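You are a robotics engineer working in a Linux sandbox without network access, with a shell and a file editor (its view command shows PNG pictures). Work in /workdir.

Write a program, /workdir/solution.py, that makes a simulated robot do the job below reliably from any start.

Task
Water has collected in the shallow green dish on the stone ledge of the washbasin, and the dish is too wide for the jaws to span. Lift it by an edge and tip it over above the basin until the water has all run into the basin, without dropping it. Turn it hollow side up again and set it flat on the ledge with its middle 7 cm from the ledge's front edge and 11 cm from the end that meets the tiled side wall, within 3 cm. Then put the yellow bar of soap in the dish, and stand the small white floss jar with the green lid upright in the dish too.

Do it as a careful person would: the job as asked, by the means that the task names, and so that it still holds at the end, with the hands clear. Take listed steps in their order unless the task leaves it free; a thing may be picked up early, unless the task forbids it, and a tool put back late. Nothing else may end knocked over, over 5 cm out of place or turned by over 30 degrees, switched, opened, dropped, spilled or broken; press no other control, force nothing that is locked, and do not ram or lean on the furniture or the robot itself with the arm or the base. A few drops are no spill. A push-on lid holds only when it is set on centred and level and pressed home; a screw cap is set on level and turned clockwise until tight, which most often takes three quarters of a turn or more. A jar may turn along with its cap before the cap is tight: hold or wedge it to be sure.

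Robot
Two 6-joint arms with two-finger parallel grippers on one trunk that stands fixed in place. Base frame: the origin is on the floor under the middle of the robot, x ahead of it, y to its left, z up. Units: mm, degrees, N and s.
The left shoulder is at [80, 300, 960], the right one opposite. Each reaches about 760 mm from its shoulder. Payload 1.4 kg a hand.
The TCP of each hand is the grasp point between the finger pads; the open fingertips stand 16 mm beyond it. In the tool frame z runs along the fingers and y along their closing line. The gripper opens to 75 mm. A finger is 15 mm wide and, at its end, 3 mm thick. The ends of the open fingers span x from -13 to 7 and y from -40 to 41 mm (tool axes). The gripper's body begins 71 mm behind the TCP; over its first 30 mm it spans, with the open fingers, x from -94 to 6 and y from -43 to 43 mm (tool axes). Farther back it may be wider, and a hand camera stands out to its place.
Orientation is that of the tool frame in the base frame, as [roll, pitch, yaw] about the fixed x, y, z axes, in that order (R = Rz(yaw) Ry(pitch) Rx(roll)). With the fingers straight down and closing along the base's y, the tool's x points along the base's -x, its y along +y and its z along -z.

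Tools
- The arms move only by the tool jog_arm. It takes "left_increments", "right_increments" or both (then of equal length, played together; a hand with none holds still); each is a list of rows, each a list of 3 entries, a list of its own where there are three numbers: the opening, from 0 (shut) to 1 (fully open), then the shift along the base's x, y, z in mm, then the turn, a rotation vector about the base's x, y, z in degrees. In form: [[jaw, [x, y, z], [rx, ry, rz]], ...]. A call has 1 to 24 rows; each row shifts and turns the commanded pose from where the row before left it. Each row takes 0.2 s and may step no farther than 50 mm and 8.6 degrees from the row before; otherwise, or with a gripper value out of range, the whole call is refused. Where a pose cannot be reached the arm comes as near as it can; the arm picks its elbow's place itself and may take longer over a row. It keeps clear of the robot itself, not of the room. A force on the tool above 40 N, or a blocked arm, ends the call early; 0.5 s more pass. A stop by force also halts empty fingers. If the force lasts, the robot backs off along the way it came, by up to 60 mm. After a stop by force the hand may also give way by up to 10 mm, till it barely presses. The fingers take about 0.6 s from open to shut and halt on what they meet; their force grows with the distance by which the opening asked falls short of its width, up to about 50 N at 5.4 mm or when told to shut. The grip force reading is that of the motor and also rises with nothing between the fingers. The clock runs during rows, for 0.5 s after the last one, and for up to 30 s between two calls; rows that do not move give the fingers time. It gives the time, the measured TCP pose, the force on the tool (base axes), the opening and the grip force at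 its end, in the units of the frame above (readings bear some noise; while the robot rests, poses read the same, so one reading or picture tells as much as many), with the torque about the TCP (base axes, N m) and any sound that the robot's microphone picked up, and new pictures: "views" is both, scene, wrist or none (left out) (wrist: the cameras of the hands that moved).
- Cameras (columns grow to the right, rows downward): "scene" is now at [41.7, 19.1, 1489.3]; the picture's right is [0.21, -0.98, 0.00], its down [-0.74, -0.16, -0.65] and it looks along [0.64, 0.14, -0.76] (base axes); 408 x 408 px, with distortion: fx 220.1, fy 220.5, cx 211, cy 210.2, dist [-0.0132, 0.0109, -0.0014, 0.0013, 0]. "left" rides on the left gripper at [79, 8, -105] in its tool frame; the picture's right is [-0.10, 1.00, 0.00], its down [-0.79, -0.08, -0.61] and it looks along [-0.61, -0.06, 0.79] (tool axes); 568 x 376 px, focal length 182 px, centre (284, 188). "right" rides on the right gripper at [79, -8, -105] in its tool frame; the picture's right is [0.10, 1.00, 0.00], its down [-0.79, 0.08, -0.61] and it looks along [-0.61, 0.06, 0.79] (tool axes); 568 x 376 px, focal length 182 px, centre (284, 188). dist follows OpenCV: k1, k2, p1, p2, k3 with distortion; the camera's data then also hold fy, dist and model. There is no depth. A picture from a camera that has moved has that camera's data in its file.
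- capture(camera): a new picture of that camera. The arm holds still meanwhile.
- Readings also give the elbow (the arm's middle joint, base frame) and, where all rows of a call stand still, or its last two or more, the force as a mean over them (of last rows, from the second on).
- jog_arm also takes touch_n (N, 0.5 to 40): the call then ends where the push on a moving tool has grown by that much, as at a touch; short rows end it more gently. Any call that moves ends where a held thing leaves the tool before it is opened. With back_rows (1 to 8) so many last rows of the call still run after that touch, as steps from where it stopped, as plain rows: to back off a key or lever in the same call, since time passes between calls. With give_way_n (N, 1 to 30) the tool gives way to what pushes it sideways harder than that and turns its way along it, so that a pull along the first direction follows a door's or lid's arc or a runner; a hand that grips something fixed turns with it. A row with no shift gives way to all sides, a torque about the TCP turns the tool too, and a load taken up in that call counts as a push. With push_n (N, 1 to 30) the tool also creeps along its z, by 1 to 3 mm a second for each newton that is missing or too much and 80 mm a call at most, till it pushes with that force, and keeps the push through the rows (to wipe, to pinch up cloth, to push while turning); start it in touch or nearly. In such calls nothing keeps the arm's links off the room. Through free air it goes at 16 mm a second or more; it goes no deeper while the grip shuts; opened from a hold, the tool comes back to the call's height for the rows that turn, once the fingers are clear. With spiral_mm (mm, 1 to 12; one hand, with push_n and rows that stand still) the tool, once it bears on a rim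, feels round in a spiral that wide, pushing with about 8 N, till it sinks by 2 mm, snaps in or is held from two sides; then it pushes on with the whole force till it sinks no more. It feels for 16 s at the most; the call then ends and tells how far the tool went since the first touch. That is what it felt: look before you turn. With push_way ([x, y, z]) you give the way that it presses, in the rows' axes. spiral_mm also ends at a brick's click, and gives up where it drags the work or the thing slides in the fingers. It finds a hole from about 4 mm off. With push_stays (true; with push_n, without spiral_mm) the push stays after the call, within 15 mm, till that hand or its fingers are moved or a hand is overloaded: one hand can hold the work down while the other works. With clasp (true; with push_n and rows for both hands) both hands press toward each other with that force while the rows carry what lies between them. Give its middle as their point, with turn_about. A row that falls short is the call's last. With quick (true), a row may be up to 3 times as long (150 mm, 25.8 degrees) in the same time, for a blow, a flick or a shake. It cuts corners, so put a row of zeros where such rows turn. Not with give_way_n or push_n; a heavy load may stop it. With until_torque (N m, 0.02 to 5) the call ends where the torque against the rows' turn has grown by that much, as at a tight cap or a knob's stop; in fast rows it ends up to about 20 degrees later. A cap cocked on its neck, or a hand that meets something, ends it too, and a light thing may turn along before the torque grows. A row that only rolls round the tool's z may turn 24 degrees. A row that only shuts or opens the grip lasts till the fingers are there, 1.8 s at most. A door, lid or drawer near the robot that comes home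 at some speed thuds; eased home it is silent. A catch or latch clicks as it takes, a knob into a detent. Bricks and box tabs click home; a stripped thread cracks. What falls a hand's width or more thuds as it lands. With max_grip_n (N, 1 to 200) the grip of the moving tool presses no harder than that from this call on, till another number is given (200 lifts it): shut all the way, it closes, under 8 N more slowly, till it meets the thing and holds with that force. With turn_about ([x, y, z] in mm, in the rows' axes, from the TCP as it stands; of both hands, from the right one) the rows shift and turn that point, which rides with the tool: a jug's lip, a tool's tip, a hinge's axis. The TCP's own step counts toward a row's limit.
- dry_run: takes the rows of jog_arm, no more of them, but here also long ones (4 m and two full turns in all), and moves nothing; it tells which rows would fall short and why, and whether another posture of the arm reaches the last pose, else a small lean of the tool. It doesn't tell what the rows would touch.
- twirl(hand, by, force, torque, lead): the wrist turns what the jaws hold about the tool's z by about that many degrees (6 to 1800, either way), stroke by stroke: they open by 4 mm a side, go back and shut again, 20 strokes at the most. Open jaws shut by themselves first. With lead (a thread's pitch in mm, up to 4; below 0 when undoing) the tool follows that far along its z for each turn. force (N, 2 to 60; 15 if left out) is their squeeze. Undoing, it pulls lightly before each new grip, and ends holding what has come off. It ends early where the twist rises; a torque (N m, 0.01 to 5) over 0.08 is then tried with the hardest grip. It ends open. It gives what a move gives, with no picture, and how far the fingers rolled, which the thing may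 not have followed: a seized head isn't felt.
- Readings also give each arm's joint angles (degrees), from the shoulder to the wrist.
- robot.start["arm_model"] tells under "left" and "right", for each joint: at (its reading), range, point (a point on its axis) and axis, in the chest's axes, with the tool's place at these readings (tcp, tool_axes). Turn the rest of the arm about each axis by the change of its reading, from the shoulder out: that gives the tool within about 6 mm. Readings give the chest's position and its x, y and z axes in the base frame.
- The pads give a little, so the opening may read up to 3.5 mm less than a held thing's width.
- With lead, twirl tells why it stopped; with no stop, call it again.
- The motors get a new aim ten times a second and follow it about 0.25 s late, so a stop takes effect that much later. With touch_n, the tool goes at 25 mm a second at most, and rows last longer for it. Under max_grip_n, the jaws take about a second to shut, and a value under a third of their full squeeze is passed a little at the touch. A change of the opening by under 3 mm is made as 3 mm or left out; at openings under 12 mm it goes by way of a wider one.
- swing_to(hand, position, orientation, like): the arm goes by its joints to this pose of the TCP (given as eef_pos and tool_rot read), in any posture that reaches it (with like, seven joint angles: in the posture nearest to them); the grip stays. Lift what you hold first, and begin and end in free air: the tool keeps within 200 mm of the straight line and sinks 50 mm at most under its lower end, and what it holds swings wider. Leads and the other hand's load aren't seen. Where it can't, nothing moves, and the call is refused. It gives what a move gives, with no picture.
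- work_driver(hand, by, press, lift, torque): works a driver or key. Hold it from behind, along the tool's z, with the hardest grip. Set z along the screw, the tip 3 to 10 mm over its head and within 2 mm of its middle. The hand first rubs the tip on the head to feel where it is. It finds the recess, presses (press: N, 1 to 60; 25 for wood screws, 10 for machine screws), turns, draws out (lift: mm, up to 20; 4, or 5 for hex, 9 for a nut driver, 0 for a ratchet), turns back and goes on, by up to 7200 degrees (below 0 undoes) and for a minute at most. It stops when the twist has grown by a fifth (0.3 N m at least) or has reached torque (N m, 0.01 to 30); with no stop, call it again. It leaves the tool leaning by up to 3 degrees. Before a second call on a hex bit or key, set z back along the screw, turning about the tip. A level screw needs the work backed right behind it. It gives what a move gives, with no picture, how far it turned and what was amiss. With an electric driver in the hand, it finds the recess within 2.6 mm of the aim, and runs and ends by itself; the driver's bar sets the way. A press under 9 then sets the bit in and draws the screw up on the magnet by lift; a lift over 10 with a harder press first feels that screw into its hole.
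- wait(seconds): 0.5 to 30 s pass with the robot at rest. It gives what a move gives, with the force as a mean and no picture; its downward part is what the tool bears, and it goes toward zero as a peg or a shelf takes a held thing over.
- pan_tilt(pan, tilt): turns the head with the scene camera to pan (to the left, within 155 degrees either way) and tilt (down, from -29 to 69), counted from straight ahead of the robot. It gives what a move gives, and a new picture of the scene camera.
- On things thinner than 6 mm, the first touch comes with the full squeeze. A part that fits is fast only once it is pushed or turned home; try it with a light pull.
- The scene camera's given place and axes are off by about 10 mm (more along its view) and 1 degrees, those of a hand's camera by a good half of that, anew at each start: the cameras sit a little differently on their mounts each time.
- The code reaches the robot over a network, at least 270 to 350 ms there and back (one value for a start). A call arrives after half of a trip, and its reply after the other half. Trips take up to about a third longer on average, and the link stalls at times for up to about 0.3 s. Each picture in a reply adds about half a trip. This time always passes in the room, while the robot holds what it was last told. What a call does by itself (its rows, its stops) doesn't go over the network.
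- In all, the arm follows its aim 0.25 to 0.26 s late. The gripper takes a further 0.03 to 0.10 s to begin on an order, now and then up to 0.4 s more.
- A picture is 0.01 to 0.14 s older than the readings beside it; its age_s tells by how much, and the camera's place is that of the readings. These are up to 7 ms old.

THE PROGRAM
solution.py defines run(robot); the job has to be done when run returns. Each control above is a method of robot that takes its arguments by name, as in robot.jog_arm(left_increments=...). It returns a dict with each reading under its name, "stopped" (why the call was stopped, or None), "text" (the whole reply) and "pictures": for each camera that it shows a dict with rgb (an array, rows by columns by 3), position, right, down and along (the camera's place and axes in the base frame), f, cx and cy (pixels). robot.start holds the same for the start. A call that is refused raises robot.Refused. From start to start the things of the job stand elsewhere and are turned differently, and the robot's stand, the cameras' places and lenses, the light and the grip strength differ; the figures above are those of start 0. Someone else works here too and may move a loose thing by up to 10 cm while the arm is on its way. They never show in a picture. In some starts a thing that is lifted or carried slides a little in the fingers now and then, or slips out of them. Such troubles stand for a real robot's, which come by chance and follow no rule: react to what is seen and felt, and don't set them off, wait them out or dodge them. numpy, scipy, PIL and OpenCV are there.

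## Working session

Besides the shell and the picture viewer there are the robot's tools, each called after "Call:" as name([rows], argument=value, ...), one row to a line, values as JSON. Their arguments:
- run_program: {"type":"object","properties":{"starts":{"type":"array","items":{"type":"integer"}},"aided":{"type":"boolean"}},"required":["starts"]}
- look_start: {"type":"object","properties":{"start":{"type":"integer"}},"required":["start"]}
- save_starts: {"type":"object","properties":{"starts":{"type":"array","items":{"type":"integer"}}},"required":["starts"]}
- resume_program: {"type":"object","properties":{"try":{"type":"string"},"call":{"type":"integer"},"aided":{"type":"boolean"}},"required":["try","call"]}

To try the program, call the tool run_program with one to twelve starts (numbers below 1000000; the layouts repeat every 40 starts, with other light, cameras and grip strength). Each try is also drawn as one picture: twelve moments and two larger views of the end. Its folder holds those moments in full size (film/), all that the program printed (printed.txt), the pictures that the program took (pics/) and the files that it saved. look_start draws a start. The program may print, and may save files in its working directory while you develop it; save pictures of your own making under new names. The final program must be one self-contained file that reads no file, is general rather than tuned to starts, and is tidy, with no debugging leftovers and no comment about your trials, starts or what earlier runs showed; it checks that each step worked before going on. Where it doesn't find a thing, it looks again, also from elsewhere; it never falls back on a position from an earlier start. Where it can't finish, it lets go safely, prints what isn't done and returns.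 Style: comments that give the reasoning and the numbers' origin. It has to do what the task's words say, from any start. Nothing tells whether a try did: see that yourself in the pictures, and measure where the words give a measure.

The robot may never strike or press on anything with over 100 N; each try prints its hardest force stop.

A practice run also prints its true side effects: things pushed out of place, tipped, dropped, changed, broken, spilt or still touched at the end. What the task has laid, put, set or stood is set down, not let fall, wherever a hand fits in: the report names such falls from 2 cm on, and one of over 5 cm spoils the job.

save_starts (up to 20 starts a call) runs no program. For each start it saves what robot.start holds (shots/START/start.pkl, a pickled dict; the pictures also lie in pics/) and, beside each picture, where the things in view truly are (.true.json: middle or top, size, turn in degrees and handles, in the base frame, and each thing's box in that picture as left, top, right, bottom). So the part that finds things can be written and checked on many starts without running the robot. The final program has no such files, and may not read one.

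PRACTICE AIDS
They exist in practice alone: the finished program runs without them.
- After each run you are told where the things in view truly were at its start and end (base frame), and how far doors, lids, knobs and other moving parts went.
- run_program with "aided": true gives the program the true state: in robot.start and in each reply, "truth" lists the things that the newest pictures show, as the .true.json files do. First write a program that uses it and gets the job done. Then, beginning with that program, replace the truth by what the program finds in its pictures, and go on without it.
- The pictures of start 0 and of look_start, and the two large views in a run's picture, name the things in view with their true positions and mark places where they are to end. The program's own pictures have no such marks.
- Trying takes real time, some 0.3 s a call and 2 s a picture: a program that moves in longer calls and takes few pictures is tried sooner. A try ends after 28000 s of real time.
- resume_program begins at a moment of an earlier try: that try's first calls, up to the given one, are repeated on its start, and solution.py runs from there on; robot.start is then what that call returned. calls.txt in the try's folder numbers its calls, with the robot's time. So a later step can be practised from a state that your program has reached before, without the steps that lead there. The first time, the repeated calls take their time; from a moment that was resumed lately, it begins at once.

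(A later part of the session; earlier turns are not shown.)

```bash
cd /workdir; cat dev/p0_doc.py; sed -n 1,330p dev/p6_job.py
```

```text
"""Empty the green dish into the basin, set it in its place on the ledge, and put the soap and the floss jar in it.

The right arm does all the work, guided by its hand camera. Lengths are in mm, angles in degrees.

- The arm is soft and its readings are degrees off, so its pictures calibrate it: the fingers'
  outline gives the camera's mount, and the room's square edges give the camera's true attitude.
- The ledge and the basin are built in, so one model of them is located afresh at every start.
  The loose things are found by their colour, and placed by fitting their outline.
- Force readings are swamped by the joints' friction. Grips are checked by the fingers' width
  and by a picture; a touch shows as the hand no longer following its command.
- The job runs in rounds: look, do the first step that is still open, look again. A thing that was
  moved or has slipped is thus simply found and taken anew.
"""
# ======== The job

DISH_GOAL = Pose([70, 110, LEDGE])   # from the task: 7 cm from the front edge, 11 cm from the wall
DISH_FLOOR = 3.0    # its thickness
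LEFT_WALL = 78.5    # from the dish's middle to that of the wall by which it is held
CARRY = RIM + 66    # 30 mm higher than the jar, the tallest thing on the rim
WIDTH = {"dish": 3, "soap": 52, "jar": 33}                      # mm between the pads
WEIGHT = {"dish": 0.5, "water": 0.5, "soap": 0.77, "jar": 0.2}  # in full dishes, from how far each pulls the arm down
# Hand poses from which the ledge, the basin's rim and its bowl are seen past the fingers.
LOOKOUTS = [pointing([-30, 150, 905], 28, 3), pointing([-30, 270, 925], 35, 28),
            pointing([-110, 250, 935], 18, 40), pointing([-130, 300, 945], 36, 55)]
# The room that the soap or the jar may take up on the rim, wherever someone has put them meanwhile.
ON_THE_RIM = [Solid([BASIN_FRONT, 278, RIM], [230, 340, RIM + 36]),
              Solid([BASIN_FRONT - 3, 278, RIM], [-55, 470, RIM + 36])]


def squared(pose):
    """The same upright box, named so that its yaw lies within 90 degrees of zero."""
    return Pose(pose.p, turn(Z * ((pose.yaw + 90) % 180 - 90)))


def behind_walls(view, dish):
    """A copy of a picture in which the dish's walls that face the camera count as hiding what is in it."""
    view = copy.copy(view)
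    corners = np.array([[-55, -80], [55, -80], [55, 80], [-55, 80]])
    eye = dish.inverse()(view.pose.p)[:2]
    for a, b in zip(corners, np.roll(corners, -1, axis=0)):
        if (eye - (a + b) / 2) @ (a + b) > 0:
            wall = np.array([[*(end * inset), z] for end in (a, b) for z in (0, 25) for inset in (1, 0.94)])
            view.hidden = view.hidden | silhouette(view, dish(wall))
    return view


def looks_wet(view, dish):
    """Water greys the dish's floor: it shows at most 0.75 of the front wall's saturation when wet, over 1 when dry."""
    saturations = []
    for xs, zs in ((np.linspace(-15, 40, 12), [6]), ([-55], np.linspace(8, 20, 4))):
        pixels = view.project(dish(list(itertools.product(xs, np.linspace(-55, 55, 20), zs))))
        pixels = pixels[view.clear_at(pixels)]
        saturations.append(np.median(sample(view.hsv[..., 1], pixels)) if len(pixels) > 20 else np.nan)
    note("wet", saturations)
    return bool(saturations[0] < 0.88 * saturations[1])


def slide_of_jar(view, jar):
    """By how many mm a held jar hangs lower than thought. Its lid's outline is lost in the hand's
    shade, but the line where the green ends and the white begins stays crisp."""
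    near, heights = unit(jar.inverse()(view.pose.p) * [1, 1, 0]), np.arange(-8.0, 40)
    side = 16 * near + np.cross(Z, near) * np.linspace(-4, 4, 5)[:, None, None] + Z * heights[:, None]
    green = sample(view.mask("jar").astype(np.float32), view.project(jar(side))).mean(0)
    # 9 mm of green over 6 mm of white; the label's stripe is too thin to pass for that.
    match = np.correlate(green, np.r_[np.full(6, -1 / 6), np.full(9, 1 / 9)])
    return LID_EDGE - heights[match.argmax() + 5] if match.max() > 0.6 else 0


class Job:
    """What is known of the things, and the steps of the task. All poses are in the room's frame."""

    def __init__(self, robot):
        self.robot, self.arm = robot, Arm(robot)
        self.things = {}            # where each thing was last seen
        self.view = None            # the latest picture
        self.white = None           # how white looks to the hand camera
        self.held = None            # the name of what the fingers hold
        self.in_hand = self.as_taken = None     # its pose in the tool frame: now, and as it was gripped
        self.taken_from = None      # where it lay before
        self.riders = {}            # what lies in the dish while it is carried, in the dish's frame
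        self.left_hand = robot.start["left_eef_pos"]
        self.oriented, self.emptied, self.pours = False, False, 0

    # ---- seeing

    def picture(self):
        return View(self.robot.capture(camera="right")["pictures"]["right"], self.white)

    def look(self, seek=(), room=False, shot=None):
        """Takes a hand picture and returns the names of the things that show in it.

        They are looked for where they were, and those in `seek` everywhere else too. With `room`
        the room's own place is refined. `shot` is a picture already taken, with the arm's angles then.
        """
        arm = self.arm
        view, angles = shot or (self.picture(), arm.angles)
        bare = copy.copy(view)
        view.pose = arm.mount
        hide_hand(view, arm.mount, arm.width)
        if self.held:
            view.hidden = view.hidden | silhouette(view, self.in_hand(SHAPE[self.held]), 3)
        arm.place(view, angles)
        camera = bare.pose = view.pose
        slope = arm.slope(angles, camera.p)[2]
        height_doubt = np.sqrt(slope @ arm.doubt @ slope + 2 ** 2)
        found = {}
        for name in (name for name in SHAPE if name != self.held):
            # The camera looks out from between the fingers, so they can't hide what they straddle.
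            astride = name in self.things and arm.pose_at(angles).inverse()(self.things[name].p)[2] < 45
            part = bare if astride and name != "dish" and not self.held else view
            if name != "dish" and "dish" in self.things:
                part = behind_walls(part, found["dish"][1].pose if "dish" in found else self.things["dish"])
            result = self.track(part, name, height_doubt)
            if name in seek and not (result and result[1].support > 0.8):
                other = search(part, name, height_doubt)
                if other and (not result or other[1].support > result[1].support + 0.15):
                    result = other
            note(name, result and (result[0], result[1].pose.p, result[1].pose.yaw, result[1].support, result[1].doubt))
            if result:
                found[name] = result

        def corrected(pose):
            """A pose found from this picture, after what the filter has learnt since."""
            return arm.pose_at(angles) @ arm.mount @ camera.inverse() @ pose

        # The things rest on known heights, which tells the camera's own.
        for name, (level, seen) in found.items():
            point = corrected(seen.pose).p
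            if level != BOWL_FLOOR and seen.support > 0.65 and not self.over_dish(name, point):
                arm.learn(arm.slope(angles, point)[2:3], np.array([level - point[2]]), 4 * seen.doubt[2] ** 2 + 1)
        if room:
            view.pose = corrected(camera)
            shift, sharpness = find_room(view, 16)
            note("room", shift, sharpness)
            if sharpness > 0.4:  # in plain view its edges score 0.45 to 0.8
                arm.learn(arm.slope(angles, np.array([0, 150, LEDGE]))[:2], -shift[:2], 3 ** 2 * np.eye(2))
        for name, (_, seen) in found.items():
            self.things[name] = squared(corrected(seen.pose))
        self.view, view.pose = view, corrected(camera)
        note("look", arm.pose.p, "bend", arm.state, {n: (self.things[n].p, self.things[n].yaw, found[n][1].support) for n in found})
        return set(found)

    def track(self, view, name, height_doubt):
        """Refits a thing near where it was; its level and sighting, or None."""
        if name not in self.things:
            return None
        before = self.things[name]
        level = min(levels_at(*before.p[:2]) or [LEDGE], key=lambda z: abs(z - before.p[2]))
        level += DISH_FLOOR * self.over_dish(name, before.p)
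        guess = Pose([*before.p[:2], level], before.R)
        seen = sight(view, name, guess, [10, 10, height_doubt, 0, 0, 0 if name == "jar" else 8])
        if seen and seen.support > 0.5 and abs(seen.pose.p[2] - level) < 3 * height_doubt + 3:
            return level, seen
        return None

    def over_dish(self, name, point):
        """Whether a thing whose foot is at this point is within the dish."""
        if name == "dish" or "dish" not in self.things:
            return False
        return bool(np.all(np.abs(self.things["dish"].inverse()(point)) < [55, 80, 25]))

    def dish_contents(self):
        return [name for name, pose in self.things.items() if self.over_dish(name, pose.p)]

    def rests_in_dish(self, name):
        """Whether a thing was seen lying flat or standing upright inside the walls (52 and 77 mm out, 4 for error)."""
        if name not in self.dish_contents():
            return False
        local = self.things["dish"].inverse() @ self.things[name]
        return bool(np.all(np.abs(local(SHAPE[name])[:, :2]) < [56, 81]) and local.p[2] < DISH_FLOOR + 8)

    def find(self, *names):
        """Looks from one lookout after another, the likeliest first, until all these things have shown."""
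        missing = set(names)
        place = self.things.get(names[0], DISH_GOAL).p
        for pose in sorted(LOOKOUTS, key=lambda pose: np.linalg.norm(pose([0, 0, 160]) - place)):
            self.travel(self.arm.drawn_in(pose), None if self.held else JAW_SPAN)
            missing -= self.look(seek=SHAPE, room=True)
            if not missing:
                return
        for name in missing:
            self.things.pop(name, None)
        raise Setback("can't see the " + " or the ".join(sorted(missing)))

    def fingers_hold(self, name):
        """The pads give by up to 3.5 mm, and empty fingers shut to under 1 mm."""
        return max(1, WIDTH[name] - 5) < self.arm.width < WIDTH[name] + 4

    def check_hold(self):
        """Makes sure that the thing is still held, and measures how it now sits in the fingers."""
        name = self.held
        if not self.fingers_hold(name):
            raise Setback(f"the {name} has slipped out")
        view = self.picture()
        view.pose = self.arm.mount
        if name == "jar":
            self.in_hand = self.as_taken @ Pose(-Z * slide_of_jar(view, self.as_taken))
            note("hold", name, (self.as_taken.inverse() @ self.in_hand).p, np.zeros(3), 1, self.arm.width)
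            return
        # The pads fix its side-to-side place; it can slide and swivel between them.
        # The soap shows end-on, which hides its pitch.
        doubt = {"dish": [2, 1, 1.5, 1, 0.8, 0.5], "soap": [3, 1, 1.5, 1, 0, 0]}
        seen = sight(view, name, self.as_taken, doubt[name])
        note("hold", name, *(((self.as_taken.inverse() @ seen.pose).p, turn_vector(self.as_taken.R.T @ seen.pose.R), seen.support) if seen else ()), self.arm.width)
        if seen and seen.support > (0.5 if name == "dish" else 0.3):
            self.in_hand = seen.pose
            # Small differences are the fit's own noise, and mustn't add up from look to look.
            if np.linalg.norm(seen.pose.p - self.as_taken.p) > 5 or seen.pose.angle_to(self.as_taken) > 4:
                self.as_taken = seen.pose

    def get_bearings(self):
        """Measures the camera's mount and finds the room, from poses well above the basin and short of the wall."""
        arm = self.arm
        shots = [(View(self.robot.start["pictures"]["right"]), None)]
        # Base frame, as the room isn't known yet. Three poses do as a rule; the others are second looks.
        for point, tilt, heading in (([370, -160, 930], 10, 10), ([430, -70, 930], 12, 20), ([490, -120, 920], 22, 3),
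                                     ([450, -170, 940], 18, 8), ([400, -100, 950], 20, 15)):
            arm.go(pointing(point - arm.corner, tilt, heading), speed=220)
            shots.append((self.picture(), arm.angles))
            if len(shots) < 4:
                continue
            arm.mount, misfit = find_mount([view for view, _ in shots])
            # The search spans 120 mm each way round a stand at arm's length from the ledge.
            arm.state[6:], arm.doubt[6:, 6:] = [570, -280], 50 ** 2 * np.eye(2)
            finds = []
            for view, angles in shots[-3:]:
                hide_hand(view, arm.mount, JAW_SPAN)
                arm.place(view, angles)
                finds.append(find_room(view, 120))
            middle = np.median([shift for shift, _ in finds], axis=0)
            agreeing = sum(sharpness > 0.3 and np.linalg.norm(shift - middle) < 20 for shift, sharpness in finds)
            note("mount", arm.mount.p - MOUNT.p, misfit, finds)
            # The fingers' outline has to fit, and two pictures have to agree on the room.
            if misfit < 0.6 and agreeing >= 2:
                arm.state[6:] += middle[:2]
                # Stone and tiles are beige, so the least yellow of the whites is the basin's.
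                self.white = min((view.white for view, _ in shots), key=lambda white: white[0] / white[2])
                for shot in shots[-2:]:
                    self.look(seek=SHAPE, room=True, shot=shot)
                self.oriented = True
                return
        raise Setback("can't make out the ledge")

    # ---- moving

    def obstacles(self, *but):
        """The fittings and the loose things. The rim isn't watched while the dish is carried, so all of it is shunned."""
        things = [solid for name, pose in self.things.items() if name not in but for solid in solids_of(name, pose)]
        return FITTINGS + things + ON_THE_RIM * (self.held == "dish")

    def balls(self, opening):
        """The hand with what it holds."""
        balls = hand_balls(opening, self.arm.mount)
        if self.held:
            x, y, top = SHAPE[self.held].max(0)
            grid = np.array(list(itertools.product(np.linspace(-x, x, 9), np.linspace(-y, y, 11), (0, top))))
            balls = np.vstack([balls, np.c_[self.in_hand(grid), np.zeros(len(grid))]])
        return balls

    def travel(self, goal, opening=None, speed=190):
        """Goes to a pose, straight if that is clear and else up and over."""
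        arm, here = self.arm, self.arm.pose
        balls, solids = self.balls(max(arm.width, opening or 0)), self.obstacles()
        # A held thing is placed less surely than the hand. No way can be freer than its own two ends.
        wanted = min(25 if self.held else 15, *(clearance(balls, pose, solids) - 1 for pose in (here, goal)))
        reach = min(18, arm.spare(here), arm.spare(goal)) - 4
        ways = []
        for rise in (None, 0, 20, 45, 80):
            via = [] if rise is None else [arm.drawn_in(Pose([*pose.p[:2], max(here.p[2], goal.p[2]) + rise], pose.R))
                                           for pose in (here, goal)]
            steps = evenly([here, *via, goal], 41)[1:]
            if min(map(arm.spare, steps)) > reach:
                ways.append((min(clearance(balls, pose, solids) for pose in steps), via))
                if ways[-1][0] >= wanted:
                    break
        free, via = max(ways, key=lambda way: way[0], default=(-np.inf, None))
        note("travel", rise, wanted, free)
        if free < min(wanted, 3):
            raise Setback("there is no clear way for the hand")
        if opening is not None:
            arm.jaw = opening / JAW_SPAN
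        arm.go(*via, goal, speed=speed)

    def tool_for(self, thing):
        """The tool pose that puts the held thing at a pose."""
        return thing @ self.in_hand.inverse()

    def choose(self, name, grips, opening, reach):
        """The best of some (penalty, tool pose in the thing's frame): `reach` mm within reach, clear of all around."""
        balls, others = self.balls(opening), self.obstacles(name)
        own, tips = solids_of(name, Pose()), balls[:, 2] > -8
        best_score, best = -np.inf, None
        for penalty, grip in sorted(grips, key=lambda g: g[0]):
            pose = self.things[name] @ grip
            spare = self.arm.spare(pose)
            # Reach, room round the hand and room round the thing earn 7, 6 and 8 points at the most.
            if spare > reach and 21 - penalty > best_score:
                around, astride = clearance(balls[~tips], pose, others), clearance(balls, grip, own)
                score = min(spare, 28) / 4 + min(around, 15) * 0.4 + min(astride, 8) - penalty
                if min(around - 2, astride, clearance(balls[tips], pose, others)) > 2 and score > best_score:
                    best_score, best = score, grip
        note("choose", name, best and (best_score, best.p, 180 - best.lean, best.yaw, self.arm.spare(self.things[name] @ best)))
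        return best

    def reach_for(self, name, grips, opening, reach=8):
        """Brings the open fingers onto a thing, looking again on the way. Returns the grip, or None if none suits."""
        arm = self.arm
        for _ in range(5):
            grip = self.choose(name, grips, opening, reach)
            if grip is None:
                return None
            # 42 mm up, the fingertips clear even the jar, and the camera is close enough to see to a mm or two.
            before = self.things[name]
            self.travel(arm.drawn_in((before @ grip).moved(Z * 42), min(25, arm.spare(before @ grip))), opening)
            if name not in self.look(seek=[name]):
                raise Setback(f"the {name} is no longer where it was")
            now = self.things[name]
            # The open fingers leave about 10 mm to each side; a larger change calls for a new choice.
            if np.linalg.norm(now.p - before.p) > 9 or now.angle_to(before) > 5 or arm.spare(now @ grip) < reach - 4:
                continue
            arm.lower_to(now @ grip)
            if arm.pose.p[2] > (now @ grip).p[2] + 7:
                raise Setback(f"the hand met something on its way down to the {name}")
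            # From this low the rim can hide the soap; then the fingers' width has to tell.
            if name not in self.look() and name == "dish":
                raise Setback("the dish is no longer where it was")
            if np.linalg.norm(self.things[name].p - now.p) < 10:
                return grip
            arm.rise(42)
        raise Setback(f"the {name} doesn't stay put")

    def take(self, name):
        """Shuts the fingers on a thing; they pull it square and to their middle."""
        arm = self.arm
        # Nearly the full squeeze, but under a limit the fingers close slowly and don't jerk the thing.
        arm.grip(0, max_grip_n=45)
        note("grip", arm.width)
        if not self.fingers_hold(name):
            raise Setback(f"the fingers closed to {arm.width:.0f} mm on the {name}")
        tool, thing = arm.pose, self.things[name]
        inside = self.dish_contents() if name == "dish" else []
        self.riders = {other: thing.inverse() @ self.things.pop(other) for other in inside}
        square = squared(tool).R
```

```bash
cd /workdir; sed -n 330,640p dev/p6_job.py
```

```text
        square = squared(tool).R
        offset = square.T @ (tool.p - thing.p) if name == "jar" else thing.inverse()(tool.p)
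        offset[1] = LEFT_WALL if name == "dish" else 0
        self.held, self.taken_from = name, self.things.pop(name)
        self.in_hand = self.as_taken = tool.inverse() @ Pose(tool.p - square @ offset, square)
        arm.load = sum(WEIGHT[part] for part in [name, *inside] + ["water"] * (not self.emptied))
        arm.load_at = self.in_hand.p

    def let_go(self, opening):
        """Opens the fingers and lifts the hand off. A held thing is expected where it is now."""
        arm = self.arm
        if self.held:
            place = squared(arm.pose @ self.in_hand)
            self.things.update({self.held: place}, **{name: place @ local for name, local in self.riders.items()})
        self.held, arm.load = None, 0
        arm.grip(opening)
        arm.rise(45)

    def set_down(self, goal, anyhow=False):
        """Lowers the held thing until it stands on its place, or with `anyhow` on whatever is there, and lets go."""
        arm, name = self.arm, self.held
        arm.lower_to(self.tool_for(goal.moved(Z * 3)))
        arm.touch_down(self.tool_for(goal).p[2])
        note("down", (arm.pose @ self.in_hand).p - goal.p)
        if (arm.pose @ self.in_hand).p[2] > goal.p[2] + 12 and not anyhow:
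            raise Setback(f"the {name} came down on something")
        self.let_go(25 if name == "dish" else WIDTH[name] + 13)

    # ---- the dish

    def drag_dish(self):
        """Slides the dish, by fingers hooked inside it, to where its left wall can be pinched."""
        arm, dish = self.arm, self.things["dish"]
        depths = [(tilt / 10 + z, tilt, z) for tilt in range(36, 64, 4) for z in (11, 14)]
        # More than 672 mm ahead of the robot, the left wall is out of reach wherever the dish is to the side.
        if dish.p[0] + arm.corner[0] > 672 or abs(dish.yaw) > 15:
            # Two fingers, well apart, pull the front wall and keep it square.
            way, opening, goal = -X, JAW_SPAN, Pose([62, np.clip(dish.p[1], 95, 190), LEDGE])
            grips = [(cost, tip_at([-50 + (25 - z) * np.tan(np.radians(tilt)), y, z], tilt, 0))
                     for cost, tilt, z in depths for y in (-10, 0, 10)]
        else:
            # The back of one finger pulls the right wall. The hand's body keeps it from going nearer the side wall.
            way, opening, goal = -Y, 0, Pose([dish.p[0], 132, LEDGE])
            grips = [(cost, tip_at([0, -62, z], tilt, 0)) for cost, tilt, z in depths]
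        if not self.reach_for("dish", grips, opening):
            raise Setback("the dish is out of reach")
        if np.linalg.norm(self.things["dish"].p - dish.p) < 15:  # else it was moved, and may need no dragging now
            hook = self.things["dish"].inverse() @ arm.pose
            # The fingers first cross the gap to the wall that they pull.
            balls, walls = self.balls(opening), solids_of("dish", Pose())[1:]
            gap = next((d for d in range(40) if clearance(balls, hook.moved(way * d), walls) < 0.8), 0)
            end = goal @ hook.moved(way * gap)
            arm.go(end, speed=60, free=False)
            # The dish's friction holds the soft arm back.
            arm.nudge(way * np.clip((end.p - arm.pose.p) @ way, 0, 12))
            note("drag", gap, goal.p, arm.pose.p - end.p)
            self.things["dish"] = goal
        arm.rise(45, -6 * way)

    def lift_dish(self):
        """Pinches the dish's left wall near its middle, where it balances, and lifts it a little."""
        # A flat hand reaches farther into the bowl, but the camera has to stay level with the dish to see it.
        grips = [(abs(tilt - 52) / 3 + abs(x + 4) / 5 + max(0, 20 - grip(self.arm.mount.p)[2]) / 2, grip)
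                 for tilt in range(43, 56, 3) for x in (-4, -10, -16) for grip in [tip_at([x, LEFT_WALL, 6.5], tilt, 0)]]
        for _ in range(5):
            if self.reach_for("dish", grips, 27, reach=18):
                self.take("dish")
                # It comes away from the side wall as it rises.
                self.arm.rise(18, Y * np.clip(100 - self.taken_from.p[1], 0, 12), speed=40)
                return
            self.drag_dish()
            self.find("dish")
        raise Setback("the dish's edge can't be reached")

    def pouring_poses(self):
        """Tool poses that tip the dish from level to past upright, about its near right corner.

        The dish reaches out from the hand, so it starts headed far left to get that corner
        over the bowl, and swings back as it tips to spare the wrist. The corner goes as deep
        into the bowl as the arm reaches, and as low as clears the rim and what stands on it.
        """
        lip, tips = np.array([-45, -76, 25]), [0, 15, 30, 60, 90, 115]
        headings, slants = [85, 78, 66, 38, 8, -15], [35, 35, 35, 32, 18, 0]
        balls, solids = self.balls(3), self.obstacles()
        for depth in range(85, 35, -5):  # of the corner, inside the bowl's near and right edges
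            poses = []
            for tip in range(0, 116, 5):
                R = turn(Z * np.interp(tip, tips, headings)) @ turn(tip * turn(-Z * np.interp(tip, tips, slants)) @ X)
                inward = [np.interp(tip, [40, 110], ends) for ends in ([depth, 80], [depth + 10, 120])]
                height = max(RIM + 5, CARRY + 2 - 2 * tip)
                pose = self.tool_for(Pose(np.r_[BOWL[0] + inward, height] - R @ lip, R))
                for _ in range(8):
                    pose = pose.moved(Z * max(0, max(18, 28 - tip) - clearance(balls, pose, solids)))
                # Reach in hand keeps the arm steady; it is given up only when the corner can't come any nearer.
                if self.arm.spare(pose) < min(28 if tip < 60 else 15, depth - 30):
                    break
                poses.append(pose)
            if len(poses) > 100 / 5:  # past 100 degrees even the walls drain
                note("pour", depth, len(poses), min(map(self.arm.spare, poses)), np.array([(p @ self.in_hand)(lip)[2] for p in poses[::3]]))
                return poses
        raise Setback("the dish can't be tipped over the bowl")

    def empty_dish(self):
        """Carries the dish over the bowl, tips it past upright, lets it drain, and brings it back level."""
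        arm = self.arm
        if not self.held:
            self.lift_dish()
        self.check_hold()
        dish = squared(arm.pose @ self.in_hand)
        if dish.p[1] < BASIN_SIDE:
            # Straight up and level, before it crosses the rim.
            self.travel(arm.drawn_in(self.tool_for(Pose([*dish.p[:2], CARRY], dish.R)), 40), speed=90)
            self.check_hold()
        self.travel(self.pouring_poses()[0], speed=120)
        self.check_hold()
        poses = self.pouring_poses()
        # Nearly all the water leaves within the first 30 degrees, so those go slowly.
        arm.go(*poses[:7], speed=55)
        arm.load = WEIGHT["dish"]
        arm.go(*poses[7:13], speed=90)
        arm.go(*poses[13:], speed=120)
        arm.read(self.robot.wait(seconds=3))
        self.check_hold()
        note("tipped", (arm.pose @ self.in_hand).lean)
        self.emptied = (arm.pose @ self.in_hand).lean > 90
        self.pours += self.emptied
        arm.go(*self.pouring_poses()[::-1], speed=190)
        self.place_dish()

    def place_dish(self):
        """Sets the dish flat at the place that the task gives."""
        if not self.held:
            self.lift_dish()
        self.check_hold()
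        if (self.arm.pose @ self.in_hand).p[2] > RIM:
            self.travel(self.arm.drawn_in(self.tool_for(Pose([*DISH_GOAL.p[:2], CARRY])), 30))
        self.travel(self.tool_for(DISH_GOAL.moved(Z * 35)), speed=110)
        self.check_hold()
        self.set_down(DISH_GOAL)

    # ---- the soap and the jar

    def soap_grips(self):
        """Grips across the soap's width. A skewed one keeps the camera off the rim and the jar."""
        balls, soap = self.balls(JAW_SPAN), solids_of("soap", Pose())
        left, right = (balls[(balls[:, 2] > -60) & (side * balls[:, 1] > 0)] for side in (1, -1))
        grips = []
        for tilt, skew, x in itertools.product(range(30, 68, 4), range(-35, 36, 5), (0, -8, -16, -23)):
            grip = tip_at([x, 0, 5], tilt, skew)
            # Centred, so that both fingers pass the soap by the same margin.
            grip = grip @ Pose(Y * (clearance(right, grip, soap) - clearance(left, grip, soap)) / 2)
            grips.append((tilt / 12 + abs(skew) / 6 + 3 * (abs(skew) > 15) + abs(x) / 8, grip))
        return grips

    def reach_for_soap(self):
        """Squeezed at a skew of over 15 degrees, the slippery bar shoots forward. So one open finger
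        first swings its near end round; a mm of push turns it by 1.5 degrees and shifts it by half a mm."""
        arm, grips = self.arm, self.soap_grips()
        for turns_left in (3, 2, 1, 0):
            grip = self.reach_for("soap", grips, JAW_SPAN)
            if not grip or abs(grip.yaw) < 17 or not turns_left:
                return grip
            soap, side = self.things["soap"], np.sign(grip.yaw)
            # Its middle has to stay 12 mm inside the rim's edges.
            room = soap.p[1] - BASIN_SIDE - 12 if side > 0 else BOWL[0, 1] - 12 - soap.p[1]
            push = min((abs(grip.yaw) - 5) / 1.5, 2 * room if soap.p[2] > RIM - 20 else np.inf)
            if push < 5:
                return grip
            way = -side * arm.pose.R[:, 1]
            gap = clearance(self.balls(JAW_SPAN), grip, solids_of("soap", Pose()))
            note("swing", gap, push)
            arm.go(arm.pose.moved(way * (gap + push)), speed=25, free=False)
            self.things["soap"] = soap.moved(way * push / 2, Z * side * push * 1.5)
            arm.go(arm.pose.moved(-8 * way), speed=40, free=False)
            arm.rise(42)
            if "soap" not in self.look(seek=["soap"]):
                raise Setback("the soap is no longer where it was")

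    def reach_for_jar(self):
        """The jar is round, so any heading does. Tilted by 38 degrees, the hand has reach and sees the lid's top."""
        grips = [(abs(tilt - 38) / 5 + abs(heading - 15) / 20, tip_at([0, 0, 7], tilt, heading))
                 for tilt in range(26, 72, 4) for heading in range(-25, 90, 10)]
        return self.reach_for("jar", grips, 62)

    def spot_in_dish(self):
        """The soap goes across the dish's left half and the jar into the right one, unless the other is in the way."""
        name, dish = self.held, self.things["dish"]
        balls = self.balls(WIDTH[name] + 13)
        solids = FITTINGS[1:] + solids_of("dish", dish)[1:] + self.obstacles("dish")[len(FITTINGS):]
        usual, xs, yaws = (31, [0, 5], [0]) if name == "soap" else (-36, [0, -20, 20], [0, -8, 8])

        def merit(spot):
            tool = self.tool_for(dish @ spot)
            return (min(12, clearance(balls, tool, solids), self.arm.spare(tool) - 3)
                    - abs(spot.p[1] - usual) / 20 - abs(spot.p[0]) / 20 - abs(spot.yaw) / 16)
        best = max((Pose([x, y, DISH_FLOOR], turn(Z * yaw)) for x in xs for y in range(-44, 45, 4) for yaw in yaws),
                   key=merit)
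        note("spot", best.p, best.yaw, merit(best))
        # A finger that meets the dish's wall up to 5 mm early merely ends the way down there.
        if merit(best) < -5:
            raise Setback(f"the {name} can't be brought into the dish")
        return dish @ best

    def put_in(self, name):
        """Fetches the soap or the jar, makes sure of the dish from just above it, and sets the thing down inside."""
        arm = self.arm
        if not self.held:
            self.find(name)
            if self.rests_in_dish(name):
                return
            if not (self.reach_for_soap() if name == "soap" else self.reach_for_jar()):
                raise Setback(f"the {name} can't be reached")
            self.take(name)
            arm.rise(20, speed=50)
        self.check_hold()
        for _ in range(4):
            # High enough for the camera to look into the dish from 45 mm over its rim.
            dish, tool = self.things["dish"], self.tool_for(self.spot_in_dish())
            self.travel(arm.drawn_in(tool.moved(Z * max(40, LEDGE + 70 - tool(arm.mount.p)[2])), 15), speed=150)
            if "dish" not in self.look(seek=["dish"]):
                break
            if np.linalg.norm(self.things["dish"].p - dish.p) < 15:
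                self.check_hold()
                self.set_down(self.spot_in_dish())
                return
        raise Setback("the dish is no longer where it was")

    # ---- the whole job

    def park_left_hand(self):
        """It isn't needed, and starts where the right hand swings the dish."""
        parked = np.array([270, 450, 950])
        row = [1.0, ((parked - self.left_hand) / 10).tolist(), [0, 0, 0]]
        self.left_hand = self.robot.jog_arm(left_increments=[row] * 10, views="none")["left_eef_pos"]
        if np.linalg.norm(parked - self.left_hand) > 60:
            raise Setback("the left hand didn't get out of the way")

    def survey(self):
        """Looks at all that should be done by now."""
        if not self.oriented:
            self.park_left_hand()
            self.get_bearings()
        if self.held != "dish":
            inside = self.dish_contents()
            self.find("dish", *inside)
            # A dish that has twice hung past upright is empty, whatever a sheen on its floor suggests.
            if self.pours == 1 and not inside and not self.held and looks_wet(self.view, self.things["dish"]):
                self.emptied = False

    def open_steps(self):
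        """What isn't done, in the task's order. The dish may be 3 cm off; 18 mm leaves room for error."""
        placed = "dish" in self.things and np.linalg.norm((self.things["dish"].p - DISH_GOAL.p)[:2]) < 18
        steps = [(self.emptied, "pouring the water out", self.empty_dish),
                 (placed, "setting the dish in its place", self.place_dish),
                 (self.rests_in_dish("soap"), "putting the soap in the dish", lambda: self.put_in("soap")),
                 (self.rests_in_dish("jar"), "standing the jar in the dish", lambda: self.put_in("jar"))]
        steps = [(title, action) for done, title, action in steps if not done]
        # What is in the hand is put down first.
        return sorted(steps, key=lambda step: self.held in ("soap", "jar") and self.held not in step[0])

    def back_off(self):
        """After a setback: frees the hand if it holds nothing, and lifts it clear."""
        arm = self.arm
        arm.read(self.robot.wait(seconds=1))
        if self.held and self.fingers_hold(self.held):
            arm.rise(25, speed=50)
        else:
            self.let_go(min(JAW_SPAN, WIDTH.get(self.held, arm.width) + 20))

    def withdraw(self):
        """Puts back whatever is still held, and takes the hand away from the ledge."""
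        if self.held:
            self.travel(self.arm.drawn_in(self.tool_for(self.taken_from.moved(Z * 45)), 8), speed=100)
            self.set_down(self.taken_from, anyhow=True)
        if self.oriented:
            self.travel(LOOKOUTS[0].moved([-130, 0, 20]))


def run(robot):
    job = Job(robot)
    # Each round looks, then does the first step that is still open; four rounds do the job and a fifth confirms it.
    finished, tries = False, collections.Counter()
    while not finished and max(tries.values(), default=0) < 6:
        title = "looking round"
        try:
            job.survey()
            steps = job.open_steps()
            finished = not steps
            if steps:
                title, action = steps[0]
                note("STEP", title)
                action()
        except Setback as setback:
            print(f"{title}: {setback}")
            note("SETBACK", title, str(setback))
            with contextlib.suppress(Setback):
                job.back_off()
        tries[title] += 1
    for _ in range(3):
        try:
            job.withdraw()
            break
        except Setback as setback:
            print(f"withdrawing: {setback}")
            with contextlib.suppress(Setback):
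                job.back_off()
    undone = [title for title, _ in job.open_steps()] or ["checking the result"]
    print("Done." if finished else "Not done: " + "; ".join(undone) + ".")
```

```bash
cd /workdir; cat dev/p1_base.py dev/p2_see.py
```

```text
import collections
import contextlib
import copy
import dataclasses
import itertools

import cv2
import numpy as np
from scipy.ndimage import map_coordinates
from scipy.optimize import least_squares
from scipy.spatial.transform import Rotation

X, Y, Z = np.eye(3)


# ======== Geometry


def turn(vector):
    """Rotation matrix of a rotation vector in degrees."""
    return Rotation.from_rotvec(vector, degrees=True).as_matrix()


def turn_vector(matrix):
    """Rotation vector, in degrees, of a rotation matrix."""
    return Rotation.from_matrix(matrix).as_rotvec(degrees=True)


def unit(v):
    return v / (np.linalg.norm(v, axis=-1, keepdims=True) + 1e-12)


def angle_between(a, b):
    return float(np.degrees(np.arccos(np.clip(unit(a) @ unit(b), -1, 1))))


class Pose:
    """A rigid frame: origin p and axes R (as columns)."""

    def __init__(self, p=(0, 0, 0), R=None):
        self.p = np.array(p, float)
        self.R = np.eye(3) if R is None else np.array(R, float)

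    def __matmul__(self, other):
        return Pose(self.p + self.R @ other.p, self.R @ other.R)

    def __call__(self, points):
        """Takes points from this frame to the outer one."""
        return np.asarray(points, float) @ self.R.T + self.p

    def inverse(self):
        return Pose(-self.R.T @ self.p, self.R.T)

    def moved(self, shift=(0, 0, 0), rotation=(0, 0, 0)):
        """Shifted, and turned about its own origin, along the outer frame's axes."""
        return Pose(self.p + shift, turn(rotation) @ self.R)

    def toward(self, other, share):
        return self.moved((other.p - self.p) * share, turn_vector(other.R @ self.R.T) * share)

    def angle_to(self, other):
        return float(np.linalg.norm(turn_vector(other.R @ self.R.T)))

    @property
    def yaw(self):
        """Read off the y axis, which stays level however far the hand is tilted."""
        return float(np.degrees(np.arctan2(-self.R[0, 1], self.R[1, 1])))

    @property
    def lean(self):
        """How far the z axis is from upright."""
        return angle_between(self.R[:, 2], Z)


# ======== Pictures


def rounded_box(half_x, half_y, corner, rings):
    """Points on a box with round corners; rings are (height, inset) pairs."""
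    points = []
    for (z, inset), quarter in itertools.product(rings, range(4)):
        a = np.radians(quarter * 90 + np.linspace(0, 90, 7))
        middle = np.array([half_x - corner, half_y - corner]) * np.sign([np.cos(a[3]), np.sin(a[3])])
        points.append(np.c_[middle + (corner - inset) * np.c_[np.cos(a), np.sin(a)], np.full(7, z)])
    return np.vstack(points)


LID_EDGE = 24.4  # height at which the jar's green lid begins
# The coloured part of each thing in its own frame (origin in the middle of its foot). As measured, the
# dish is 110 x 160 x 25, the soap 80 x 52 x 26, and the jar 33 across and 36 high.
SHAPE = {
    "dish": rounded_box(55, 80, 13, [(2, 1.7), (4, 0), (23.5, 0), (24.5, 1)]),
    "soap": rounded_box(39.8, 26, 11, [(0, 11), (1.5, 5.5), (5.5, 1.5), (11, 0),
                                       (15, 0), (20.5, 1.5), (24.5, 5.5), (26, 11)]),
    "jar": rounded_box(16.3, 16.3, 16.3, [(LID_EDGE, 0), (35, 0), (36, 1)]),
}
EDGE_BIAS = 0.35  # px by which blur puts a coloured outline inside the true one
# Hue range (degrees), least saturation and least brightness, after white balance. The dish is a bluish
# green (hue 165) and the lid a pure one (120); the soap's saturation sets it off from the beige stone.
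COLOUR = {"dish": (143, 186, 0.42, 0.04), "soap": (38, 66, 0.62, 0.13), "jar": (100, 143, 0.40, 0.07)}
# Mixes of red, green and blue that fall off sharply at each thing's outline.
CONTRAST = {"dish": (-1, 0.35, 0), "soap": (0.3, 0.3, -1), "jar": (-0.7, 0.7, -0.3)}


class View:
    """One picture as from a pinhole camera, with that camera's pose and a mask of what is hidden in it."""

    def __init__(self, picture, white=None):
        self.f = float(picture["f"])
        self.centre = np.array([picture["cx"], picture["cy"]]) - 0.5
        rgb = np.asarray(picture["rgb"])
        if "dist" in picture:
            lens = np.array([[self.f, 0, self.centre[0]], [0, picture.get("fy", self.f), self.centre[1]], [0, 0, 1]])
            ideal = np.array([[self.f, 0, self.centre[0]], [0, self.f, self.centre[1]], [0, 0, 1]])
            maps = cv2.initUndistortRectifyMap(lens, np.array(picture["dist"], float), None, ideal,
                                               rgb.shape[1::-1], cv2.CV_32FC1)
            rgb = cv2.remap(rgb, *maps, cv2.INTER_CUBIC, borderMode=cv2.BORDER_REPLICATE)
        self.rgb = cv2.GaussianBlur(rgb.astype(np.float32), (0, 0), 0.6)
        self.grey = self.rgb.mean(2)
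        self.white = np.ones(3) if white is None else white
        # With the white basin in view, the bright, pale, unclipped pixels tell the colour cast.
        top = self.rgb.max(2)
        pale = (top < 250) & (self.rgb.min(2) > 0.72 * top)
        if white is None and pale.sum() > 500:
            self.white = np.median(self.rgb[pale & (top >= np.percentile(top[pale], 85))], axis=0)
        self.rgb *= self.white.mean() / self.white
        self.hsv = cv2.cvtColor(self.rgb / 255, cv2.COLOR_RGB2HSV)
        axes = np.array([picture["right"], picture["down"], picture["along"]], float).T
        self.pose = Pose(picture["position"], Rotation.from_matrix(axes).as_matrix())
        self.hidden = np.zeros(self.grey.shape, np.uint8)

    def project(self, points, pose=None):
        pose = pose or self.pose
        local = (points - pose.p) @ pose.R
        return local[..., :2] / np.maximum(local[..., 2:], 5) * self.f + self.centre

    def rays(self, pixels):
        flat = (np.atleast_2d(pixels) - self.centre) / self.f
        return unit(np.c_[flat, np.ones(len(flat))]) @ self.pose.R.T

    def on_level(self, pixels, z):
        """Where the pixels' rays come down to height z."""
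        rays = self.rays(pixels)
        return self.pose.p + rays * ((z - self.pose.p[2]) / np.minimum(rays[:, 2:], -0.02))

    def clear_at(self, pixels):
        """Which pixels lie inside the picture and off the robot's own hand."""
        return sample(1 - self.hidden.astype(np.float32), pixels, "constant") > 0.99

    def mask(self, name):
        """The pixels that have a thing's colour."""
        low, high, saturation, brightness = COLOUR[name]
        h, s, v = cv2.split(self.hsv)
        return ((h > low) & (h < high) & (s > saturation) & (v > brightness)).astype(np.uint8)


def sample(image, pixels, outside="nearest"):
    return map_coordinates(image, [pixels[..., 1], pixels[..., 0]], order=1, mode=outside)


def steepest_rise(image, pixels, normals, reach):
    """Along each normal, where the image rises most steeply (sub-pixel), and by how much."""
    steps = np.arange(-reach - 1.5, reach + 1.51, 0.5)
    profile = sample(image, pixels[:, None] + normals[:, None] * steps[:, None])
    rise, steps = profile[:, 4:] - profile[:, :-4], steps[2:-2]
    k = np.argmax(rise * np.exp(-0.5 * (steps / reach) ** 2), axis=1).clip(1, len(steps) - 2)
    a, b, c = (rise[np.arange(len(k)), k + d] for d in (-1, 0, 1))
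    offset = steps[k] + 0.5 * np.clip((a - c) / np.minimum(2 * (a - 2 * b + c), -1e-6), -1, 1)
    return pixels + normals * offset[:, None], b


def hull_sides(pixels):
    """Corners and outward normals of the convex hull of picture points."""
    corners = pixels[cv2.convexHull(pixels.astype(np.float32), returnPoints=False)[:, 0]]
    along = unit(np.roll(corners, -1, axis=0) - corners)
    return corners, np.c_[along[:, 1], -along[:, 0]]


def beyond_hull(points, pixels):
    """Signed distance (px) by which each point lies outside the hull of the pixels."""
    corners, normals = hull_sides(pixels)
    return (points @ normals.T - (corners * normals).sum(1)).max(1)


def outline(view, name, blob):
    """Sub-pixel points of a coloured blob's true outline.

    All three things are convex, so dents in the blob, and stretches along the
    hand or the picture's border, belong to something in front and are left out.
    """
    contours = cv2.findContours(blob, cv2.RETR_EXTERNAL, cv2.CHAIN_APPROX_NONE)[0]
    points = np.vstack(contours)[:, 0].astype(float)
    corners, normals = hull_sides(points)
    outside = points @ normals.T - (corners * normals).sum(1)
    normals = normals[outside.argmax(1)]
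    keep = (outside.max(1) > -2) & view.clear_at(points + 3 * normals) & view.clear_at(points)
    step = max(1, keep.sum() // 120)
    points, normals = points[keep][::step], normals[keep][::step]
    if len(points) < 6:
        return np.zeros((0, 2))
    points, rise = steepest_rise(-view.rgb @ CONTRAST[name], points + 0.5 * normals, normals, 2)
    return points[rise > 0.3 * np.median(rise)]


def trace(view, name, pose, reach=2.5):
    """Outline points found along a thing's expected outline, and the share of its visible part that they cover."""
    corners, normals = hull_sides(view.project(pose(SHAPE[name])))
    sides = np.roll(corners, -1, axis=0) - corners
    run = np.r_[0, np.cumsum(np.linalg.norm(sides, axis=1))]
    at = np.linspace(0, run[-1], int(np.clip(run[-1] / 1.5, 16, 160)), endpoint=False)
    k = np.searchsorted(run, at, side="right") - 1
    points, normals = corners[k] + unit(sides[k]) * (at - run[k])[:, None], normals[k]
    points, rise = steepest_rise(-view.rgb @ CONTRAST[name], points, normals, reach)
    clear = view.clear_at(points + 3 * normals) & view.clear_at(points)
    # The dish's lowest 5 mm merge with its shadow: an edge there counts as found, but is too vague to fit.
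    shade = 5 * view.f / np.linalg.norm(pose.p - view.pose.p) if name == "dish" else 2
    colour = cv2.dilate(view.mask(name), np.ones((3, 3))).astype(np.float32)
    crisp, vague = ((sample(colour, points - inset * normals) > 0.5) & (rise > 4) & clear for inset in (2, shade))
    return (points + EDGE_BIAS * normals)[crisp], (crisp | vague).mean() / max(clear.mean(), 0.6)


def straight_lines(view):
    """Ends of the straight edges in a picture, and their lengths (px)."""
    detector = cv2.createLineSegmentDetector(cv2.LSD_REFINE_STD, 1.0, 0.6, 1.2)
    found = detector.detect(cv2.GaussianBlur(view.grey, (0, 0), 0.55).astype(np.uint8))[0]
    ends = np.zeros((0, 2, 2)) if found is None else found.reshape(-1, 2, 2).astype(float)
    lengths = np.linalg.norm(ends[:, 0] - ends[:, 1], axis=1)
    # The loose things have straight edges too, but needn't lie square.
    loose = cv2.dilate(view.mask("dish") | view.mask("soap"), np.ones((7, 7), np.uint8))
    keep = (lengths > 14) & view.clear_at(ends.mean(1)) & (sample(loose, ends.mean(1)) == 0)
    return ends[keep], lengths[keep]


def square_up(view, doubt):
    """The turn that makes the picture's lines run along the room's three axes.

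    Tiles, mirror, shelf and basin are all square to the room, so their edges give
    a camera's true attitude. Returns the rotation vector and its information matrix.
    """
    ends, lengths = straight_lines(view)
    a, b = view.rays(ends[:, 0]), view.rays(ends[:, 1])
    planes, middles = unit(np.cross(a, b)), unit(a + b)
    noise = np.hypot(0.25, 86 / lengths ** 1.5)  # degrees; a short line's direction is less sure
    rows = np.arange(len(ends))

    def misfit(vector):
        """Each line's angle off the nearest axis, its slope with the turn, and whether it isn't seen end-on."""
        R = turn(vector)
        n, spread = planes @ R.T, np.sqrt(1.000001 - (middles @ R.T) ** 2)
        axis = np.argmin(np.abs(n / spread), axis=1)
        spread = spread[rows, axis]
        return np.degrees(n[rows, axis] / spread), np.cross(n, np.eye(3)[axis]) / spread[:, None], spread > 0.3

    results = []
    # Several first guesses, because stray lines make shallow false minima.
    for vector in np.vstack([np.zeros(3), 0.7 * doubt * np.eye(3), -0.7 * doubt * np.eye(3)]):
        # The band within which a line counts narrows step by step.
        for width in np.geomspace(max(doubt, 0.6), 0.4, 10):
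            error, slope, useful = misfit(vector)
            weight = useful / noise ** 2 / (1 + error ** 2 / (width ** 2 + (14 / lengths) ** 2)) ** 2
            information = slope.T @ (slope * weight[:, None])
            vector = vector - np.linalg.solve(information + np.eye(3) / doubt ** 2,
                                              slope.T @ (weight * error) + vector / doubt ** 2)
        error, _, useful = misfit(vector)
        support = (useful * lengths * np.exp(-0.5 * (error / (0.2 + noise)) ** 2)).sum()
        results.append((support, vector, information))
    return max(results, key=lambda r: r[0])[1:]


# Outline of the open fingers as the hand camera sees it (tool frame, triangulated from its pictures),
# each from the far edge of the pad, over the tip and down the back to the finger's root.
FINGERS = np.array([
    [[-37.4, -39.1, -22.2], [-6.8, -37.9, 14.1], [4.2, -38.1, 15.0], [6.1, -40.2, 15.4],
     [6.4, -44.9, -12.5], [6.5, -60.8, -51.0], [4.2, -62.5, -69.9], [-34.2, -63.1, -69.7]],
    [[-46.7, 39.2, -33.7], [-7.0, 37.4, 14.2], [4.2, 37.7, 15.1], [5.9, 39.9, 15.3],
     [6.3, 44.6, -12.6], [6.3, 62.3, -53.7], [6.5, 62.5, -62.4], [-37.3, 61.9, -62.8]]])
JAW_SPAN = 75.0
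# The right hand camera's nominal place on the tool, from the robot's description.
MOUNT = Pose([79.1, -7.8, -105.3], Rotation.from_matrix(
    [[0.0976, -0.787, -0.6092], [0.9952, 0.0771, 0.0598], [0, -0.6122, 0.7907]]).as_matrix())


def fingers_at(opening):
    return FINGERS + np.array([-1, 1])[:, None, None] * Y * (opening - JAW_SPAN) / 2


def find_mount(views):
    """Where the hand camera truly sits, from the open fingers' outline.

    The fingers stay put and dark while the background changes, so the brightest
    value of each pixel over a few pictures shows them cleanly. Returns the mount
    and the median misfit (px).
    """
    view, grey = views[0], np.max([v.grey for v in views], axis=0)
    sides = [(f, k, t) for f in (0, 1) for k, n in enumerate((14, 2, 1, 4, 12, 5, 8)) for t in (np.arange(n) + .5) / n]
    finger, k, t = (np.array(column) for column in zip(*sides))
    along = FINGERS[finger, k + 1] - FINGERS[finger, k]
    points = FINGERS[finger, k] + along * t[:, None]
    tangent = unit(view.project(points + 0.01 * along, MOUNT) - view.project(points, MOUNT))
    normals = np.c_[tangent[:, 1], -tangent[:, 0]] * (2 * finger[:, None] - 1)
    # A coarse search over three times the mount's stated error of about 6 mm, then a fit to the edges.
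    shifts = np.array(list(itertools.product(np.arange(-18, 19, 2.0), repeat=3)))
    pixels = view.project(points - shifts[:, None], MOUNT)
    soft = cv2.GaussianBlur(np.log(np.clip(grey, 45, 150)), (0, 0), 1.5)
    score = (sample(soft, pixels + 3 * normals) - sample(soft, pixels - 3 * normals)).sum(1)
    x = np.r_[shifts[score.argmax()], 0, 0, 0]
    for reach in (5, 3, 2, 2):
        edge, rise = steepest_rise(grey, view.project(points, MOUNT.moved(x[:3], x[3:])), normals, reach)

        def misfit(x):
            return ((view.project(points, MOUNT.moved(x[:3], x[3:])) - edge) * normals).sum(1)[rise > 12]
        x = least_squares(lambda x: np.r_[misfit(x) / 0.4, x[:3] / 5, x[3:] / 0.3], x, loss="soft_l1").x
    return MOUNT.moved(x[:3], x[3:]), float(np.median(np.abs(misfit(x))))


def hide_hand(view, mount, opening):
    """Marks the pixels that the fingers and the gripper's body cover."""
    body = np.array(list(itertools.product((-94, 6), (-44, 44), (-60, -125))), float)
    for points in (*fingers_at(opening), body):
        pixels = view.project(points, mount)
        corners = cv2.convexHull(np.round(pixels).astype(np.int32)) if points is body else np.round(pixels)
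        cv2.fillPoly(view.hidden, [corners.astype(np.int32)], 1)
    view.hidden = cv2.dilate(view.hidden, np.ones((5, 5), np.uint8))
```

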